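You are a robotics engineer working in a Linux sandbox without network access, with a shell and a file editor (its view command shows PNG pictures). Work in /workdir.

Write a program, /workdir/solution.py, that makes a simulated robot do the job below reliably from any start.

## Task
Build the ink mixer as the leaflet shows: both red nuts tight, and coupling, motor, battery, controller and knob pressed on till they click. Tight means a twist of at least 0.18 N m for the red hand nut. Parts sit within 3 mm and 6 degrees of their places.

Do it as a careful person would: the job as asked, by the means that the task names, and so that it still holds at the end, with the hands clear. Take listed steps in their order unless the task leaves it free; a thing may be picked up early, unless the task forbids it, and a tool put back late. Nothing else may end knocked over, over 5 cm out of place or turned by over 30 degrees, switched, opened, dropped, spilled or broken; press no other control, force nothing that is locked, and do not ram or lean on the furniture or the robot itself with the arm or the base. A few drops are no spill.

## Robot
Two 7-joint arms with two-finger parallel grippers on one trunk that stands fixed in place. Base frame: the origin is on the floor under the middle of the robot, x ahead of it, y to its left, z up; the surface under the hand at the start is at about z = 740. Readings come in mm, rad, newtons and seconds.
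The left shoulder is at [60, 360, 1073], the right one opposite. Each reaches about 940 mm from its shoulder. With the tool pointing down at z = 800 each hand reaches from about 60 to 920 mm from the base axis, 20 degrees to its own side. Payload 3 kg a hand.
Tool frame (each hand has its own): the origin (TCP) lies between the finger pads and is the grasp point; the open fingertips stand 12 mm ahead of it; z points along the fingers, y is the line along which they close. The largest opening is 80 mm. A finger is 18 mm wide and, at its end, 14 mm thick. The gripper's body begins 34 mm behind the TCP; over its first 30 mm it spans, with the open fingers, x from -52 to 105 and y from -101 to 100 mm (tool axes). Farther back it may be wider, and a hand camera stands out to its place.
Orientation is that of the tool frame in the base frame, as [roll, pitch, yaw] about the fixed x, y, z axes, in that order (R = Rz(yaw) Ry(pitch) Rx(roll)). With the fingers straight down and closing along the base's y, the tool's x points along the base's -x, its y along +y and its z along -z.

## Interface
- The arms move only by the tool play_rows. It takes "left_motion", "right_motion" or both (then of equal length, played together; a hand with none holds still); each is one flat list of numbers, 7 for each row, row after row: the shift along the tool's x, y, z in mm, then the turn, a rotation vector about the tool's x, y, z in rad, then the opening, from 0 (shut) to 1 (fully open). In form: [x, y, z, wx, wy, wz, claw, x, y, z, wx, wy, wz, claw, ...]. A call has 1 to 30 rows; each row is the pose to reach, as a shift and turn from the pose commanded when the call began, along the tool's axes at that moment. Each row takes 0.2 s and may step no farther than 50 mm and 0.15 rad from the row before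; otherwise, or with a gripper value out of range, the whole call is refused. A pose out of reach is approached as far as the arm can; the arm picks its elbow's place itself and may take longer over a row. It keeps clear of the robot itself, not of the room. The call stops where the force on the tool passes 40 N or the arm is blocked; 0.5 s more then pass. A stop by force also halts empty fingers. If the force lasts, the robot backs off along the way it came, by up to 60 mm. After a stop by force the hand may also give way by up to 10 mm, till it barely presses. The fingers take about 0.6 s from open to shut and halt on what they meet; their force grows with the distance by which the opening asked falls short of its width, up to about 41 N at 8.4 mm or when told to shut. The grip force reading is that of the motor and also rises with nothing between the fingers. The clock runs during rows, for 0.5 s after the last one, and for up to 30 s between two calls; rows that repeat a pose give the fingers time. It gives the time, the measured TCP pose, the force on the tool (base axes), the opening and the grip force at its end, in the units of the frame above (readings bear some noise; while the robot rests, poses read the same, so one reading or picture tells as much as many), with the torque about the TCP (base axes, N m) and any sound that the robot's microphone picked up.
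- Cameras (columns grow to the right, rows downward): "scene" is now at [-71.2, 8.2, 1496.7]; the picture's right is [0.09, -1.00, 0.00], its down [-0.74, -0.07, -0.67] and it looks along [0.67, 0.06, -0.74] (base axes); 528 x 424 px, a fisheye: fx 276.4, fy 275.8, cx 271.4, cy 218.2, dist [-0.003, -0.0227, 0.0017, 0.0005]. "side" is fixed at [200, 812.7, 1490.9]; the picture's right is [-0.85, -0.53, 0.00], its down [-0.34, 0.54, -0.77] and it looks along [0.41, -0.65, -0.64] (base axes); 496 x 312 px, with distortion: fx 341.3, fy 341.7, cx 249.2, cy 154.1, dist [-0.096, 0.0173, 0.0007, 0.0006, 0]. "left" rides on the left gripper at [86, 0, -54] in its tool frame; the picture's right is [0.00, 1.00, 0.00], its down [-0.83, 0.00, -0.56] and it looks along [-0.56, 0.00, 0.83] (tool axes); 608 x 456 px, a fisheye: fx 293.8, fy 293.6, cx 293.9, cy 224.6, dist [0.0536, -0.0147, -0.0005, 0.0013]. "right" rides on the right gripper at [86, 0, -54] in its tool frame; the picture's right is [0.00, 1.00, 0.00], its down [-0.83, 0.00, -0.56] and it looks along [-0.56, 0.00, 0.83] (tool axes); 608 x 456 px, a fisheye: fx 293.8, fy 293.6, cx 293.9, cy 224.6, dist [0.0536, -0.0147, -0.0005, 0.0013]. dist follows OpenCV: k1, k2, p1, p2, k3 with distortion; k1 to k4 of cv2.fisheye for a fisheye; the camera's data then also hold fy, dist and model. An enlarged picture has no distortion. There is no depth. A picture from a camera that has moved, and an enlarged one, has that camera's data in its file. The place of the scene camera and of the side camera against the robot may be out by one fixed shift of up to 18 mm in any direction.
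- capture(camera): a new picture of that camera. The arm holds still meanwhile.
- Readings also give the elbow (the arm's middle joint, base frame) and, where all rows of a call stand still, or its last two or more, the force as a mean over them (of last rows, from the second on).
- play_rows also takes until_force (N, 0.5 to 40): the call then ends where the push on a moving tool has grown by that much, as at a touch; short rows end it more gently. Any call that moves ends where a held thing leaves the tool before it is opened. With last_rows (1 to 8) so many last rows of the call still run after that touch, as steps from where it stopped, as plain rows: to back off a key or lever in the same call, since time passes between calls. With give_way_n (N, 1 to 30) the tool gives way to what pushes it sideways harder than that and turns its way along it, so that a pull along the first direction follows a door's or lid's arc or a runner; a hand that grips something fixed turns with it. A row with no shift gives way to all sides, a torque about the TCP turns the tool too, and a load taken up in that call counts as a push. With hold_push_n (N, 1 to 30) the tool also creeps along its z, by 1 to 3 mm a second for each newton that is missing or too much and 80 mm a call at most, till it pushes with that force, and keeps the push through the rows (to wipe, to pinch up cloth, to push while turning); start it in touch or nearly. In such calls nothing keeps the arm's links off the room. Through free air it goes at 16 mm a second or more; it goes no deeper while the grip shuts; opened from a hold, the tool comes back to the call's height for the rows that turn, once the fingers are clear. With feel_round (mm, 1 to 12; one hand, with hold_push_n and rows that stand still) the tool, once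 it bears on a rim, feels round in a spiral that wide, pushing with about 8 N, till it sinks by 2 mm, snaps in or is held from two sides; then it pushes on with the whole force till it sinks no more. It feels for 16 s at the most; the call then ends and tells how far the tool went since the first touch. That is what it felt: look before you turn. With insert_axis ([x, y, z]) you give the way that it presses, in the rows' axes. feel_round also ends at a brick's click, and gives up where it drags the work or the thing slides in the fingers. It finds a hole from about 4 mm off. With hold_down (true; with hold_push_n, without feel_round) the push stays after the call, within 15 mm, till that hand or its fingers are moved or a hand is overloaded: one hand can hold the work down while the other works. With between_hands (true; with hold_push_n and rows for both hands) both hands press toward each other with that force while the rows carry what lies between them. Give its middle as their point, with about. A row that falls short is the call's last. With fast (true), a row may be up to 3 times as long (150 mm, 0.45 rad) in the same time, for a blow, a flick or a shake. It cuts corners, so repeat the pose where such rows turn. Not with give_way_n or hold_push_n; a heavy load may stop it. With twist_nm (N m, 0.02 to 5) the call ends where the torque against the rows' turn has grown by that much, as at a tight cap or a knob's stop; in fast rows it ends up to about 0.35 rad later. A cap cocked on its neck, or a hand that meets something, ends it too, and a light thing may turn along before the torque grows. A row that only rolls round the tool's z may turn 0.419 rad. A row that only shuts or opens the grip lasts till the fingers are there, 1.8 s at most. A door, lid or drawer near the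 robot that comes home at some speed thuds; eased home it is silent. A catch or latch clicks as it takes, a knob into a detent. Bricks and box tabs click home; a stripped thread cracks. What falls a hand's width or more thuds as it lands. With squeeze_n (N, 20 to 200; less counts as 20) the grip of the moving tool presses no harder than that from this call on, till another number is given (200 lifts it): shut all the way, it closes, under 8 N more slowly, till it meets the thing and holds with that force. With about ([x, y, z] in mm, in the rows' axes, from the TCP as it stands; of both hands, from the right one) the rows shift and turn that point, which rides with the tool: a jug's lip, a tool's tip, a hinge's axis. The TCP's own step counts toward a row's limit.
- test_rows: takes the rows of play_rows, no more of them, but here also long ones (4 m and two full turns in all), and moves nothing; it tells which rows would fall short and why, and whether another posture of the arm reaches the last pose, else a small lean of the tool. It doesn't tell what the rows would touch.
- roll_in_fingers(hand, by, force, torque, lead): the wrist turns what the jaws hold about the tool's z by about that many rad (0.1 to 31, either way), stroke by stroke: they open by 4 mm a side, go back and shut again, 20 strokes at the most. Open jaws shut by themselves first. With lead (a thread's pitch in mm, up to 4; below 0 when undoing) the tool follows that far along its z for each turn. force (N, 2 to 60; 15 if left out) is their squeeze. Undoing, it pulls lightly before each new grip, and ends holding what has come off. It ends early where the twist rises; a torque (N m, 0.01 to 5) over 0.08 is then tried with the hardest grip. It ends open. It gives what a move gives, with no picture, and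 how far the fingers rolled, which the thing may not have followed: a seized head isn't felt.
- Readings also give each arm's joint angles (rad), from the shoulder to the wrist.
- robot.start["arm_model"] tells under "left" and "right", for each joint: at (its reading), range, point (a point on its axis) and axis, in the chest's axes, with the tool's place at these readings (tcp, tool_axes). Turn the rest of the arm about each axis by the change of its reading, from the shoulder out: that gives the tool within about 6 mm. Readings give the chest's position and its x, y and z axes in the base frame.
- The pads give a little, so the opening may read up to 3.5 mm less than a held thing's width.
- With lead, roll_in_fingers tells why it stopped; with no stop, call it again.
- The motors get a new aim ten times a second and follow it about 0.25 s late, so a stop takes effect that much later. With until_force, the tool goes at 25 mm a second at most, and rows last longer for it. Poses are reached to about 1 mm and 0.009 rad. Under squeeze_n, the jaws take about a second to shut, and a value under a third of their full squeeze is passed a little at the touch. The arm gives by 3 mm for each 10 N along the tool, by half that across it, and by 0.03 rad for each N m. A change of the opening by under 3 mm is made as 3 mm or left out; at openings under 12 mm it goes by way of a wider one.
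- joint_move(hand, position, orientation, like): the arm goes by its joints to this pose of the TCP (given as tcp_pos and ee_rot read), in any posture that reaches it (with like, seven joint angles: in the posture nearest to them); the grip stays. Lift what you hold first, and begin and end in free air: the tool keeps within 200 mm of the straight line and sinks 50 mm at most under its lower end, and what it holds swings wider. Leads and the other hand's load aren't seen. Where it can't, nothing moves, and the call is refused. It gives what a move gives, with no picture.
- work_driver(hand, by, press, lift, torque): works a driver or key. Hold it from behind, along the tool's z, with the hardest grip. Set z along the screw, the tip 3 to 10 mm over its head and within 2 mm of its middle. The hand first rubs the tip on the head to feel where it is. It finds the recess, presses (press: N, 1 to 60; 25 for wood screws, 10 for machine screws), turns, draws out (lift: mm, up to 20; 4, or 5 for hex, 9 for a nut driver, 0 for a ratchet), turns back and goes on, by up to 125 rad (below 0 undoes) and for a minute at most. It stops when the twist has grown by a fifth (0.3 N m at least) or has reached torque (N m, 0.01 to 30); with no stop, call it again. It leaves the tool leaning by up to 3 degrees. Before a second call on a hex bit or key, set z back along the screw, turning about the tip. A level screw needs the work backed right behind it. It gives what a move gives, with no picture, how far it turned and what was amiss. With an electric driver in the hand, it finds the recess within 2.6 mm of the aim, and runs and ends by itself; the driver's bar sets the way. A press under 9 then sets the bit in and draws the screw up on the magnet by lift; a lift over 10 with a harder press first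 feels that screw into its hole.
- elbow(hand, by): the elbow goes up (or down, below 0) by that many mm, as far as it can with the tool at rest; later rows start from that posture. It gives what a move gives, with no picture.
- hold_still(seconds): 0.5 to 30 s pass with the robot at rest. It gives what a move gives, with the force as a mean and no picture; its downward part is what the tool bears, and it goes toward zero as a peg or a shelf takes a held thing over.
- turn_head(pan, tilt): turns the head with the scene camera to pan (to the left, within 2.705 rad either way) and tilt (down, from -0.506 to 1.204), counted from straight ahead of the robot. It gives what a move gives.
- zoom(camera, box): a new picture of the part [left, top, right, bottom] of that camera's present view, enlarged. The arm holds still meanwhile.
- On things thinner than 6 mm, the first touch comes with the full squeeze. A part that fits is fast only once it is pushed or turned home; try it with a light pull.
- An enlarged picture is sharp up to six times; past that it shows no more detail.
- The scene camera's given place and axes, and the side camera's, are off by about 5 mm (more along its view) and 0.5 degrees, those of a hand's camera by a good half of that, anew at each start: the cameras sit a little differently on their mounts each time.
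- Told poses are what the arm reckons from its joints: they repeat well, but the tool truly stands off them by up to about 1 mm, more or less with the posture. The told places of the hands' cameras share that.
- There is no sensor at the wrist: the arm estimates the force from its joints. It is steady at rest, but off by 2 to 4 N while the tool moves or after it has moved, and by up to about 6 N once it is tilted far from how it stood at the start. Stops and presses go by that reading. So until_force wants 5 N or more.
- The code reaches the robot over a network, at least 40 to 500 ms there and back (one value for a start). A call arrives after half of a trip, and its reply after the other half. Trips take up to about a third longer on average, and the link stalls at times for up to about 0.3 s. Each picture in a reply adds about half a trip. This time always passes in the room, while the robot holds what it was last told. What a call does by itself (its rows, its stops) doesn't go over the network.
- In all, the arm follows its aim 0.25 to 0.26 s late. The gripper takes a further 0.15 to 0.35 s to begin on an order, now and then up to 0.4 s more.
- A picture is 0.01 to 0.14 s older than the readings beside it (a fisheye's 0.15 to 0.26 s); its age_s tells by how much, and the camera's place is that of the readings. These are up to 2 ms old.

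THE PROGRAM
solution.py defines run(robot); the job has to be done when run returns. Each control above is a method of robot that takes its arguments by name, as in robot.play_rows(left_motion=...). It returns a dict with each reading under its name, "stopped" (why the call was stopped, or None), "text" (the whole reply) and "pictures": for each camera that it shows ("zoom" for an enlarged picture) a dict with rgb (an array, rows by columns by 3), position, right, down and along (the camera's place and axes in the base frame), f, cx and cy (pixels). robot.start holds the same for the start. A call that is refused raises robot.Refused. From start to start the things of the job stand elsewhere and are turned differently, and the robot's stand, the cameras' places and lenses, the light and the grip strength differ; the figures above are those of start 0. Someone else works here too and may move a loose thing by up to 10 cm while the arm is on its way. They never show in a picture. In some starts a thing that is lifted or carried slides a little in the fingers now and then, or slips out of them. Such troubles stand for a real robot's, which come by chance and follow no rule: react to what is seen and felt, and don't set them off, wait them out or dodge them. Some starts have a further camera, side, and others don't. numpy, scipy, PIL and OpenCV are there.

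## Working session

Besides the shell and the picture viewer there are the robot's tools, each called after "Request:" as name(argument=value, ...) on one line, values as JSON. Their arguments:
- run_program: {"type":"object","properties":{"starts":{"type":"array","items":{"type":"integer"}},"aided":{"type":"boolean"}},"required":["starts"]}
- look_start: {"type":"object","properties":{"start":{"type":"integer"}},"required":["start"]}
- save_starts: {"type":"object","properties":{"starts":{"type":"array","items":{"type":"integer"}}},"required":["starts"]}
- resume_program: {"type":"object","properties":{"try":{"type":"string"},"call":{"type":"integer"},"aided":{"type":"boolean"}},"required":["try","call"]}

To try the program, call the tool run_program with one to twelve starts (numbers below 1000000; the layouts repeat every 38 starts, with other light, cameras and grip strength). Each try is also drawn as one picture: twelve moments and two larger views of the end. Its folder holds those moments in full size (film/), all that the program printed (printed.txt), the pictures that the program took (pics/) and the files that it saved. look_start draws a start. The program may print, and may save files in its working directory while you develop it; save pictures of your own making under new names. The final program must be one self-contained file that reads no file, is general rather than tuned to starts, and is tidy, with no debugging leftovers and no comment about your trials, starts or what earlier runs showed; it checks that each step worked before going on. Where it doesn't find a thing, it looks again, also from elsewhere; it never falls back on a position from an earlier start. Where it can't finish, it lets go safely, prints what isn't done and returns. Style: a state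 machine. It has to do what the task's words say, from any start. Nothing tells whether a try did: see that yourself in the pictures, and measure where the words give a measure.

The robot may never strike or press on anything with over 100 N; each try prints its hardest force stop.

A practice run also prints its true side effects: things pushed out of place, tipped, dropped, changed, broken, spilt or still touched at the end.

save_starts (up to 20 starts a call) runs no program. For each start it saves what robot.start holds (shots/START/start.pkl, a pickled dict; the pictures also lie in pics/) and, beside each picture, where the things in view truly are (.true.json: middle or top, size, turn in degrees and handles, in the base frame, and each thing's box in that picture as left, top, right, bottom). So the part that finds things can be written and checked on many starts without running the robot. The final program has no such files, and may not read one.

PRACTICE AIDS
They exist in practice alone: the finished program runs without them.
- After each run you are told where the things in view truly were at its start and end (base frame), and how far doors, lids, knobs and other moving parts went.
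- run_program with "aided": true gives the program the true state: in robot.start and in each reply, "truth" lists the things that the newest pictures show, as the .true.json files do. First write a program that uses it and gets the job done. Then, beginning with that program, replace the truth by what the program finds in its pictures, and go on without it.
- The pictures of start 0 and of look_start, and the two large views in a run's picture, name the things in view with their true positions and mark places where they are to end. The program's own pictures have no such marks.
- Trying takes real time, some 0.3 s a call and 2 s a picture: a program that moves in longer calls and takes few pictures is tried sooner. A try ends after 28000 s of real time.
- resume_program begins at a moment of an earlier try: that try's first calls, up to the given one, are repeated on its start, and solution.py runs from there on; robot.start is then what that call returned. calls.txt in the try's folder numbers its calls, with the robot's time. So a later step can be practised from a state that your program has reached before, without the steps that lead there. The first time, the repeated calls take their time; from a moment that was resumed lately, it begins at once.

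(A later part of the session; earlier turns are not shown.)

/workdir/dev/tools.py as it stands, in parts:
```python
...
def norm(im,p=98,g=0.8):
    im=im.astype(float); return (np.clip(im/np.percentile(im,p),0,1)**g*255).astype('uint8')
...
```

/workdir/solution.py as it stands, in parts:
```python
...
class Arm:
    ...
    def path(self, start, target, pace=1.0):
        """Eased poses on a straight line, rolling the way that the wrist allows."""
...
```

Request:
run_program(starts=[206,207,208,209,210,211])

```text
start 206: the program ran to its end; ended at 1897 s after 597 calls; force stops 0; side effects: none; picture: runs/040_start206/film.png
truly, at the start (base frame, mm): mixer stand middle [720.0, 9.0, 801.0], turned -14.0 degrees; mixing beaker middle [579.0, 490.0, 779.0], turned 175.0 degrees; stirring paddle middle [758.0, 324.0, 806.0], turned 69.0 degrees; splash lid middle [806.0, 402.0, 756.0], turned -166.0 degrees; spacer tube middle [705.0, 461.0, 792.0], turned 103.0 degrees; spacer tube middle [717.0, 385.0, 792.0], turned -66.0 degrees; mixer bridge middle [755.0, -250.0, 756.0], turned -90.0 degrees; shaft bush middle [656.0, 430.0, 756.0], turned -118.0 degrees; red hand nut middle [486.0, -123.0, 754.0], turned -99.0 degrees; red hand nut middle [571.0, -330.0, 757.0], turned 82.0 degrees; drive coupling middle [501.0, 401.0, 754.0], turned 130.0 degrees; mixer motor middle [529.0, 265.0, 772.0], turned 55.0 degrees; battery pack middle [710.0, -434.0, 761.0], turned -179.0 degrees; speed controller middle [603.0, -165.0, 763.0], turned -81.0 degrees; speed knob middle [468.0, -352.0, 749.0], turned 43.0 degrees; mixer parts board middle [680.0, -275.0, 744.0], turned -90.0 degrees
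truly, at the end (base frame, mm): mixer stand middle [615.0, 35.0, 801.0], turned -17.0 degrees; mixing beaker middle [606.0, 37.0, 789.0], turned 128.0 degrees; stirring paddle middle [606.0, 38.0, 816.0], turned 72.0 degrees; splash lid middle [605.0, 38.0, 826.0], turned 162.0 degrees; spacer tube middle [543.0, 57.0, 798.0], turned 101.0 degrees; spacer tube middle [686.0, 13.0, 798.0], turned -68.0 degrees; mixer bridge middle [615.0, 35.0, 850.0], turned -17.0 degrees; shaft bush middle [606.0, 38.0, 852.0], turned -152.0 degrees; red hand nut middle [686.0, 13.0, 861.0], turned 44.0 degrees; red hand nut middle [543.0, 57.0, 861.0], turned 88.0 degrees; drive coupling middle [606.0, 38.0, 872.0], turned -2.0 degrees; mixer motor middle [605.0, 38.0, 894.0], turned -87.0 degrees; battery pack middle [622.0, 92.0, 872.0], turned -17.0 degrees; speed controller middle [589.0, -15.0, 868.0], turned -17.0 degrees; speed knob middle [589.0, -15.0, 883.0], turned 86.0 degrees; tag bundle middle [625.0, -620.0, 754.0], turned -90.0 degrees

start 207: the program ran to its end; ended at 1654 s after 564 calls; force stops 0; side effects: none; picture: runs/040_start207/film.png
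truly, at the start (base frame, mm): mixer stand middle [682.0, 60.0, 801.0], turned -8.0 degrees; mixing beaker middle [685.0, 539.0, 779.0], turned -156.0 degrees; stirring paddle middle [824.0, 385.0, 806.0], turned 52.0 degrees; splash lid middle [843.0, 252.0, 756.0], turned -4.0 degrees; spacer tube middle [694.0, 334.0, 792.0], turned -93.0 degrees; spacer tube middle [754.0, 397.0, 792.0], turned 109.0 degrees; mixer bridge middle [817.0, -253.0, 756.0], turned -97.0 degrees; shaft bush middle [663.0, 428.0, 756.0], turned 39.0 degrees; red hand nut middle [496.0, -95.0, 749.0], turned 64.0 degrees; red hand nut middle [648.0, -193.0, 757.0], turned 120.0 degrees; drive coupling middle [523.0, 397.0, 749.0], turned 94.0 degrees; mixer motor middle [512.0, 220.0, 764.0], turned 103.0 degrees; battery pack middle [690.0, -325.0, 768.0], turned -90.0 degrees; speed controller middle [547.0, -154.0, 760.0], turned 91.0 degrees; speed knob middle [495.0, -188.0, 749.0], turned 37.0 degrees; tag bundle middle [675.0, -570.0, 754.0], turned -90.0 degrees
truly, at the end (base frame, mm): mixer stand middle [609.0, 53.0, 801.0], turned -9.0 degrees; mixing beaker middle [600.0, 54.0, 789.0], turned 75.0 degrees; stirring paddle middle [600.0, 54.0, 816.0], turned 51.0 degrees; splash lid middle [599.0, 55.0, 826.0], turned 171.0 degrees; spacer tube middle [535.0, 65.0, 798.0], turned -87.0 degrees; spacer tube middle [683.0, 42.0, 798.0], turned 113.0 degrees; mixer bridge middle [609.0, 53.0, 850.0], turned -9.0 degrees; shaft bush middle [600.0, 55.0, 852.0], turned 32.0 degrees; red hand nut middle [683.0, 42.0, 861.0], turned 35.0 degrees; red hand nut middle [535.0, 65.0, 861.0], turned 94.0 degrees; drive coupling middle [600.0, 54.0, 872.0], turned 111.0 degrees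; mixer motor middle [599.0, 55.0, 894.0], turned 96.0 degrees; battery pack middle [608.0, 111.0, 872.0], turned -9.0 degrees; speed controller middle [591.0, 0.0, 868.0], turned -9.0 degrees; speed knob middle [591.0, 0.0, 883.0], turned 22.0 degrees; yellow t-shirt middle [475.0, -633.0, 772.0], its own corners (two of the hem, then the upper outer ends) [[470.0, -554.0, 741.0], [479.0, -626.0, 741.0], [376.0, -682.0, 741.0], [551.0, -578.0, 741.0]], the middle of its top edge [452.0, -717.0, 745.0], 21% lying open

start 208: the program ran to its end; ended at 1785 s after 604 calls; force stops 0; side effects: none; picture: runs/040_start208/film.png
truly, at the start (base frame, mm): mixer stand middle [806.0, 74.0, 801.0], turned -78.0 degrees; mixing beaker middle [808.0, 508.0, 783.0], turned -115.0 degrees; stirring paddle middle [878.0, 363.0, 806.0], turned 39.0 degrees; splash lid middle [846.0, 256.0, 756.0], turned 161.0 degrees; spacer tube middle [816.0, 364.0, 792.0], turned -171.0 degrees; spacer tube middle [719.0, 336.0, 792.0], turned -34.0 degrees; mixer bridge middle [855.0, -200.0, 756.0], turned -90.0 degrees; shaft bush middle [683.0, 417.0, 756.0], turned -141.0 degrees; red hand nut middle [587.0, -91.0, 749.0], turned 49.0 degrees; red hand nut middle [661.0, -335.0, 757.0], turned 3.0 degrees; drive coupling middle [673.0, 542.0, 752.0], turned -175.0 degrees; mixer motor middle [556.0, 195.0, 764.0], turned -161.0 degrees; battery pack middle [839.0, -344.0, 763.0], turned 62.0 degrees; speed controller middle [733.0, -203.0, 763.0], turned 85.0 degrees; speed knob middle [529.0, -192.0, 749.0], turned -158.0 degrees; mixer parts board middle [780.0, 365.0, 752.0], turned -90.0 degrees
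truly, at the end (base frame, mm): mixer stand middle [592.0, 74.0, 801.0], turned -80.0 degrees; mixing beaker middle [591.0, 83.0, 789.0], turned -119.0 degrees; stirring paddle middle [590.0, 83.0, 816.0], turned 40.0 degrees; splash lid middle [591.0, 83.0, 826.0], turned 171.0 degrees; spacer tube middle [606.0, -1.0, 798.0], turned -176.0 degrees; spacer tube middle [578.0, 148.0, 798.0], turned -39.0 degrees; mixer bridge middle [592.0, 73.0, 850.0], turned -80.0 degrees; shaft bush middle [590.0, 83.0, 852.0], turned -148.0 degrees; red hand nut middle [578.0, 147.0, 861.0], turned 24.0 degrees; red hand nut middle [606.0, 0.0, 861.0], turned -36.0 degrees; drive coupling middle [590.0, 83.0, 872.0], turned 40.0 degrees; mixer motor middle [590.0, 83.0, 894.0], turned -89.0 degrees; battery pack middle [645.0, 93.0, 872.0], turned 101.0 degrees; speed controller middle [535.0, 73.0, 868.0], turned 100.0 degrees; speed knob middle [535.0, 73.0, 883.0], turned -167.0 degrees; yellow t-shirt middle [525.0, -633.0, 772.0], its own corners (two of the hem, then the upper outer ends) [[520.0, -554.0, 741.0], [529.0, -626.0, 741.0], [426.0, -682.0, 741.0], [601.0, -578.0, 741.0]], the middle of its top edge [502.0, -717.0, 745.0], 21% lying open

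start 209: the program ran to its end; ended at 1551 s after 502 calls; force stops 0; side effects: none; picture: runs/040_start209/film.png
truly, at the start (base frame, mm): mixer stand middle [714.0, 61.0, 801.0], turned -97.0 degrees; mixing beaker middle [828.0, 532.0, 780.0], turned -168.0 degrees; stirring paddle middle [821.0, 382.0, 806.0], turned -48.0 degrees; splash lid middle [801.0, 223.0, 756.0], turned -92.0 degrees; spacer tube middle [764.0, 444.0, 792.0], turned 105.0 degrees; spacer tube middle [699.0, 419.0, 792.0], turned -67.0 degrees; mixer bridge middle [805.0, -200.0, 756.0], turned -90.0 degrees; shaft bush middle [646.0, 476.0, 756.0], turned 116.0 degrees; red hand nut middle [500.0, -109.0, 749.0], turned 146.0 degrees; red hand nut middle [667.0, -419.0, 749.0], turned -152.0 degrees; drive coupling middle [619.0, 341.0, 757.0], turned -22.0 degrees; mixer motor middle [522.0, 194.0, 764.0], turned -20.0 degrees; battery pack middle [688.0, -297.0, 763.0], turned 99.0 degrees; speed controller middle [694.0, -220.0, 763.0], turned 117.0 degrees; speed knob middle [465.0, -178.0, 749.0], turned -43.0 degrees; mixer parts board middle [730.0, 365.0, 752.0], turned -90.0 degrees
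truly, at the end (base frame, mm): mixer stand middle [599.0, 62.0, 801.0], turned -95.0 degrees; mixing beaker middle [600.0, 71.0, 789.0], turned 175.0 degrees; stirring paddle middle [600.0, 71.0, 816.0], turned -50.0 degrees; splash lid middle [599.0, 71.0, 826.0], turned -113.0 degrees; spacer tube middle [592.0, -13.0, 798.0], turned 100.0 degrees; spacer tube middle [605.0, 137.0, 798.0], turned -72.0 degrees; mixer bridge middle [599.0, 61.0, 850.0], turned -95.0 degrees; shaft bush middle [601.0, 71.0, 852.0], turned 100.0 degrees; red hand nut middle [605.0, 136.0, 861.0], turned 129.0 degrees; red hand nut middle [592.0, -13.0, 861.0], turned -170.0 degrees; drive coupling middle [600.0, 71.0, 872.0], turned -20.0 degrees; mixer motor middle [600.0, 71.0, 894.0], turned 86.0 degrees; battery pack middle [656.0, 67.0, 872.0], turned 85.0 degrees; speed controller middle [544.0, 76.0, 868.0], turned -95.0 degrees; speed knob middle [544.0, 76.0, 883.0], turned -33.0 degrees; yellow t-shirt middle [475.0, -633.0, 772.0], its own corners (two of the hem, then the upper outer ends) [[470.0, -554.0, 741.0], [479.0, -626.0, 741.0], [376.0, -682.0, 741.0], [551.0, -578.0, 741.0]], the middle of its top edge [452.0, -717.0, 745.0], 21% lying open

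start 210: the program ran to its end; ended at 2268 s after 629 calls; force stops 1, the hardest at 40 N; side effects: none; picture: runs/040_start210/film.png
truly, at the start (base frame, mm): mixer stand middle [752.0, 152.0, 801.0], turned 1.0 degrees; mixing beaker middle [830.0, 568.0, 783.0], turned -18.0 degrees; stirring paddle middle [730.0, 587.0, 806.0], turned 174.0 degrees; splash lid middle [742.0, 360.0, 756.0], turned -122.0 degrees; spacer tube middle [770.0, 474.0, 792.0], turned -139.0 degrees; spacer tube middle [641.0, 450.0, 792.0], turned 64.0 degrees; mixer bridge middle [793.0, -92.0, 756.0], turned -87.0 degrees; shaft bush middle [637.0, 555.0, 756.0], turned -33.0 degrees; red hand nut middle [553.0, -33.0, 757.0], turned 29.0 degrees; red hand nut middle [596.0, -249.0, 757.0], turned 148.0 degrees; drive coupling middle [570.0, 462.0, 757.0], turned -23.0 degrees; mixer motor middle [553.0, 286.0, 768.0], turned 173.0 degrees; battery pack middle [698.0, -282.0, 762.0], turned 122.0 degrees; speed controller middle [672.0, 32.0, 762.0], turned -40.0 degrees; speed knob middle [552.0, -117.0, 757.0], turned -110.0 degrees; mixer parts board middle [720.0, -122.0, 744.0], turned -87.0 degrees
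truly, at the end (base frame, mm): mixer stand middle [540.0, 137.0, 801.0], turned -4.0 degrees; mixing beaker middle [530.0, 137.0, 789.0], turned -67.0 degrees; stirring paddle middle [530.0, 139.0, 816.0], turned 176.0 degrees; splash lid middle [530.0, 138.0, 826.0], turned -51.0 degrees; spacer tube middle [614.0, 132.0, 798.0], turned -143.0 degrees; spacer tube middle [465.0, 142.0, 798.0], turned 70.0 degrees; mixer bridge middle [540.0, 137.0, 850.0], turned -4.0 degrees; shaft bush middle [530.0, 139.0, 852.0], turned -35.0 degrees; red hand nut middle [615.0, 132.0, 861.0], turned 27.0 degrees; red hand nut middle [465.0, 142.0, 861.0], turned 100.0 degrees; drive coupling middle [530.0, 139.0, 872.0], turned -19.0 degrees; mixer motor middle [530.0, 138.0, 894.0], turned 112.0 degrees; battery pack middle [534.0, 194.0, 872.0], turned 176.0 degrees; speed controller middle [526.0, 82.0, 868.0], turned -4.0 degrees; speed knob middle [526.0, 82.0, 883.0], turned -119.0 degrees; yellow t-shirt middle [475.0, -533.0, 772.0], its own corners (two of the hem, then the upper outer ends) [[470.0, -454.0, 741.0], [479.0, -526.0, 741.0], [376.0, -582.0, 741.0], [551.0, -478.0, 741.0]], the middle of its top edge [452.0, -617.0, 745.0], 21% lying open

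start 211: the program ran to its end; ended at 1849 s after 623 calls; force stops 0; side effects: none; picture: runs/040_start211/film.png
truly, at the start (base frame, mm): mixer stand middle [616.0, 117.0, 801.0], turned 174.0 degrees; mixing beaker middle [744.0, 583.0, 780.0], turned 52.0 degrees; stirring paddle middle [538.0, 654.0, 753.0], turned 19.0 degrees; splash lid middle [701.0, 342.0, 756.0], turned -168.0 degrees; spacer tube middle [640.0, 508.0, 792.0], turned 169.0 degrees; spacer tube middle [615.0, 452.0, 792.0], turned -1.0 degrees; mixer bridge middle [752.0, -101.0, 756.0], turned 96.0 degrees; shaft bush middle [717.0, 445.0, 756.0], turned 55.0 degrees; red hand nut middle [468.0, -83.0, 749.0], turned 155.0 degrees; red hand nut middle [602.0, -203.0, 757.0], turned 118.0 degrees; drive coupling middle [552.0, 448.0, 757.0], turned 29.0 degrees; mixer motor middle [416.0, 294.0, 764.0], turned 12.0 degrees; battery pack middle [695.0, -272.0, 763.0], turned 69.0 degrees; speed controller middle [601.0, -73.0, 763.0], turned -117.0 degrees; speed knob middle [522.0, -188.0, 757.0], turned 42.0 degrees; mixer parts board middle [680.0, -175.0, 744.0], turned -90.0 degrees
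truly, at the end (base frame, mm): mixer stand middle [553.0, 114.0, 801.0], turned 175.0 degrees; mixing beaker middle [564.0, 113.0, 789.0], turned 2.0 degrees; stirring paddle middle [563.0, 112.0, 816.0], turned 175.0 degrees; splash lid middle [564.0, 113.0, 826.0], turned 175.0 degrees; spacer tube middle [479.0, 121.0, 798.0], turned 157.0 degrees; spacer tube middle [628.0, 107.0, 798.0], turned 9.0 degrees; mixer bridge middle [554.0, 114.0, 850.0], turned 175.0 degrees; shaft bush middle [563.0, 113.0, 852.0], turned 89.0 degrees; red hand nut middle [479.0, 120.0, 861.0], turned 158.0 degrees; red hand nut middle [628.0, 107.0, 861.0], turned 102.0 degrees; drive coupling middle [563.0, 112.0, 872.0], turned 24.0 degrees; mixer motor middle [564.0, 113.0, 894.0], turned -115.0 degrees; battery pack middle [558.0, 57.0, 872.0], turned -5.0 degrees; speed controller middle [569.0, 169.0, 868.0], turned -5.0 degrees; speed knob middle [569.0, 169.0, 883.0], turned 36.0 degrees; yellow t-shirt middle [425.0, -583.0, 772.0], its own corners (two of the hem, then the upper outer ends) [[420.0, -504.0, 741.0], [429.0, -576.0, 741.0], [326.0, -632.0, 741.0], [501.0, -528.0, 741.0]], the middle of its top edge [402.0, -667.0, 745.0], 21% lying open
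```

```bash
cd /workdir && md5sum solution.py runs/040_start211/solution.py runs/038_start200/solution.py; wc -c runs/040_*/printed.txt; cat > dev/ends.py <<'EOF'
import numpy as np
# stand(x,y,yaw) beaker paddle lid spacer spacer bridge(+yaw) bush nut nut coupling motor battery(+yaw) controller(+yaw) knob
E = {
200: "567 108 162|578 105 789|577 105 816|577 106 826|639 85 798|496 130 798|568 108 850 162|577 105 852|639 85 861|496 131 861|577 105 872|577 105 894|560 51 872 -17|594 158 868 -18|594 158 883",
201: "635 74 -151|644 79 789|643 80 816|644 79 826|569 38 798|700 111 798|634 74 850 -151|643 79 852|700 111 861|569 38 861|643 80 872|643 79 894|670 30 872 -151|616 128 868 29|616 128 883",
202: "596 51 1|587 50 789|586 51 816|587 51 826|671 53 798|521 50 798|597 51 850 1|587 51 852|521 49 861|671 53 861|586 51 872|587 51 894|586 107 872 1|588 -5 868 -178|588 -5 883",
203: "534 124 -179|544 124 789|544 124 816|544 124 826|459 123 798|609 126 798|533 124 850 -179|544 124 852|459 122 861|609 126 861|544 124 872|543 124 894|545 68 872 -180|542 180 868 -179|542 180 883",
204: "595 66 -94|596 75 789|598 75 816|597 75 826|590 -9 798|601 140 798|596 66 850 -94|597 75 852|601 141 861|590 -9 861|598 75 872|597 76 894|652 72 872 85|541 80 868 -94|541 80 883",
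205: "537 165 70|534 155 789|534 156 816|534 155 826|564 235 798|511 95 798|537 165 850 70|534 155 852|563 235 861|511 95 861|534 156 872|534 156 894|481 176 872 69|586 136 868 -110|586 136 883",
206: "615 35 -17|606 37 789|606 38 816|605 38 826|543 57 798|686 13 798|615 35 850 -17|606 38 852|686 13 861|543 57 861|606 38 872|605 38 894|622 92 872 -17|589 -15 868 -17|589 -15 883",
207: "609 53 -9|600 54 789|600 54 816|599 55 826|535 65 798|683 42 798|609 53 850 -9|600 55 852|683 42 861|535 65 861|600 54 872|599 55 894|608 111 872 -9|591 0 868 -9|591 0 883",
208: "592 74 -80|591 83 789|590 83 816|591 83 826|606 -1 798|578 148 798|592 73 850 -80|590 83 852|578 147 861|606 0 861|590 83 872|590 83 894|645 93 872 101|535 73 868 100|535 73 883",
209: "599 62 -95|600 71 789|600 71 816|599 71 826|592 -13 798|605 137 798|599 61 850 -95|601 71 852|605 136 861|592 -13 861|600 71 872|600 71 894|656 67 872 85|544 76 868 -95|544 76 883",
210: "540 137 -4|530 137 789|530 139 816|530 138 826|614 132 798|465 142 798|540 137 850 -4|530 139 852|615 132 861|465 142 861|530 139 872|530 138 894|534 194 872 176|526 82 868 -4|526 82 883",
211: "553 114 175|564 113 789|563 112 816|564 113 826|479 121 798|628 107 798|554 114 850 175|563 113 852|479 120 861|628 107 861|563 112 872|564 113 894|558 57 872 -5|569 169 868 -5|569 169 883"}
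S = [(-10,0,789),(-10,0,816),(-10,0,826),(75,0,798),(75,0,798),(0,0,850),(-10,0,852),(75,0,861),(75,0,861),(-10,0,872),(-10,0,894),(-10,56,872),(-10,-56,868),(-10,-56,883)]
for n, t in E.items():
    (x, y, a), *P = [list(map(float, p.split())) for p in t.split("|")]; c, s = np.cos(np.radians(a)), np.sin(np.radians(a)); d, r = [], []
    for p, q in zip(P, S):
        u, v = c*(p[0]-x)+s*(p[1]-y), -s*(p[0]-x)+c*(p[1]-y)
        d.append(np.linalg.norm([(abs(u) if q[0] == 75 else u)-q[0], v-q[1], p[2]-q[2]]))
        if len(p) > 3: r.append(abs((p[3]-a+90) % 180-90))
    print(n, "worst offset %.1f mm, worst turn %.0f deg" % (max(d), max(r)))
EOF
python3 dev/ends.py; cat > dev/searches.py <<'EOF'
import sys, glob, os
for d in sorted(sum((glob.glob('/workdir/runs/%s_*' % r) for r in sys.argv[1:]), [])):
    C = [l.split()[3] for l in open(d + '/calls.txt')]; out = []; last = None; seen = 0
    for i, c in enumerate(C):
        if c == 'capture':
            seen += 1
            if seen > 12 and last is not None and C[last] == 'zoom': out.append("#%d(%d moves since a zoom)" % (i + 1, i - last - 1))
        if c in ('capture', 'zoom'): last = i
    rolls, k = [], 0
    for c in C:
        if c == 'roll_in_fingers': k += 1
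        elif k: rolls.append(k); k = 0
    print(os.path.basename(d), *out, "rolls", rolls)
EOF
python3 dev/searches.py 036 039; echo; python3 dev/searches.py 038 040; ls runs/038_start203/pics | sed -n 1,8p
```

```text
6d7b9b10ba1094e674d6c41f09e10a75  solution.py
6d7b9b10ba1094e674d6c41f09e10a75  runs/040_start211/solution.py
6d7b9b10ba1094e674d6c41f09e10a75  runs/038_start200/solution.py
0 runs/040_start206/printed.txt
0 runs/040_start207/printed.txt
0 runs/040_start208/printed.txt
0 runs/040_start209/printed.txt
0 runs/040_start210/printed.txt
0 runs/040_start211/printed.txt
0 total
200 worst offset 1.5 mm, worst turn 1 deg
201 worst offset 1.4 mm, worst turn 0 deg
202 worst offset 1.3 mm, worst turn 1 deg
203 worst offset 1.0 mm, worst turn 1 deg
204 worst offset 2.5 mm, worst turn 1 deg
205 worst offset 1.4 mm, worst turn 1 deg
206 worst offset 1.1 mm, worst turn 0 deg
207 worst offset 1.1 mm, worst turn 0 deg
208 worst offset 1.5 mm, worst turn 1 deg
209 worst offset 1.5 mm, worst turn 0 deg
210 worst offset 1.3 mm, worst turn 0 deg
211 worst offset 1.2 mm, worst turn 0 deg
036_start161 #141(6 moves since a zoom) #278(7 moves since a zoom) #514(6 moves since a zoom) rolls [3, 3]
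036_start166 #203(6 moves since a zoom) #326(1 moves since a zoom) rolls [3, 3, 3, 3]
036_start170 rolls [3, 3]
036_start176 rolls [3, 3]
036_start177 #316(1 moves since a zoom) #400(1 moves since a zoom) rolls [3, 4]
036_start181 #428(1 moves since a zoom) rolls [3, 3]
039_start202 rolls [3, 3]
039_start203 rolls [3, 3]
039_start204 #116(6 moves since a zoom) #334(6 moves since a zoom) #416(1 moves since a zoom) #506(8 moves since a zoom) rolls [3, 3]

038_start200 #337(1 moves since a zoom) rolls [3, 3]
038_start201 rolls [3, 3]
038_start202 #69(1 moves since a zoom) #342(1 moves since a zoom) rolls [3, 4, 3, 3]
038_start203 #92(9 moves since a zoom) #283(6 moves since a zoom) rolls [3, 3]
038_start204 #158(6 moves since a zoom) #400(1 moves since a zoom) #547(6 moves since a zoom) rolls [3, 3]
038_start205 #173(4 moves since a zoom) rolls [3, 6]
040_start206 #339(1 moves since a zoom) #489(7 moves since a zoom) rolls [3, 3]
040_start207 #137(6 moves since a zoom) #340(1 moves since a zoom) #433(8 moves since a zoom) rolls [3, 3]
040_start208 #79(1 moves since a zoom) rolls [3, 3]
040_start209 rolls [3, 3]
040_start210 #169(6 moves since a zoom) #294(8 moves since a zoom) rolls [3, 6, 3, 3]
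040_start211 #157(6 moves since a zoom) #179(6 moves since a zoom) #246(6 moves since a zoom) #492(6 moves since a zoom) #512(6 moves since a zoom) rolls [3, 3]
000_left.json
000_left.png
000_right.json
000_right.png
000_scene.json
000_scene.png
000_side.json
000_side.png
```

View /workdir/runs/040_start210/film.png

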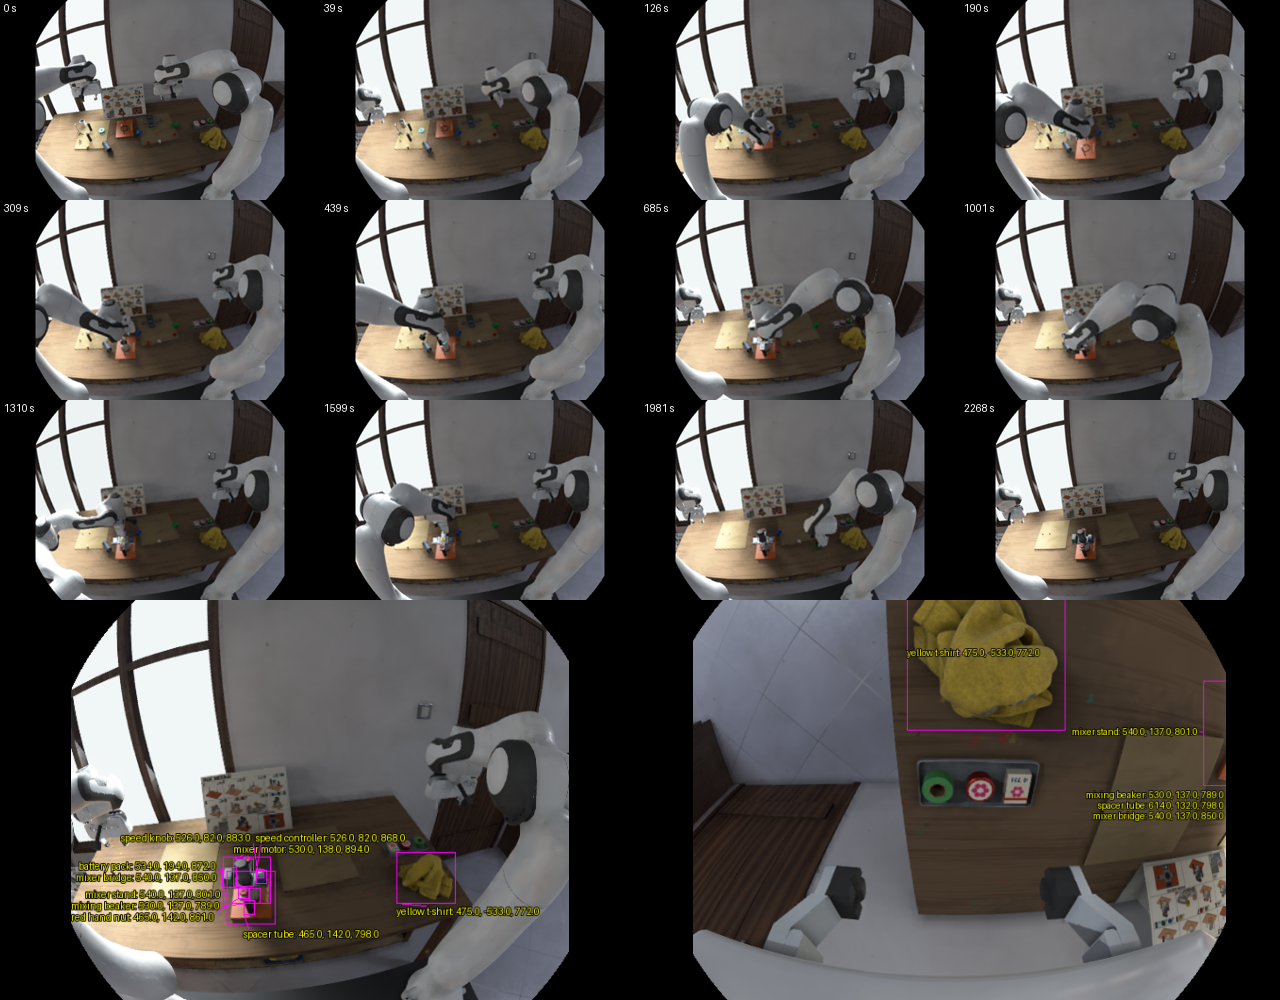

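```bash
cd /workdir && md5sum solution.py bak/final_v2.py && python3 -m py_compile solution.py && echo compiled && wc -l solution.py && grep -nE "open\(|pickle|truth|imwrite|imread|np\.load|np\.save|TODO|DEBUG|debug" solution.py; grep -nE "^(import|from) " solution.py; grep -n "print(" solution.py
```

```text
6d7b9b10ba1094e674d6c41f09e10a75  solution.py
6d7b9b10ba1094e674d6c41f09e10a75  bak/final_v2.py
compiled
2217 solution.py
8:import re
9:from collections import Counter
10:from functools import cached_property
11:from itertools import product
13:import cv2
14:import numpy as np
15:from scipy.ndimage import grey_dilation
16:from scipy.spatial import cKDTree
17:from scipy.spatial.transform import Rotation
1785:            print("Cannot go on:", fault)
2208:        print("Not done:", ", ".join(step.name for step in self.steps if not step.part.fitted))
```

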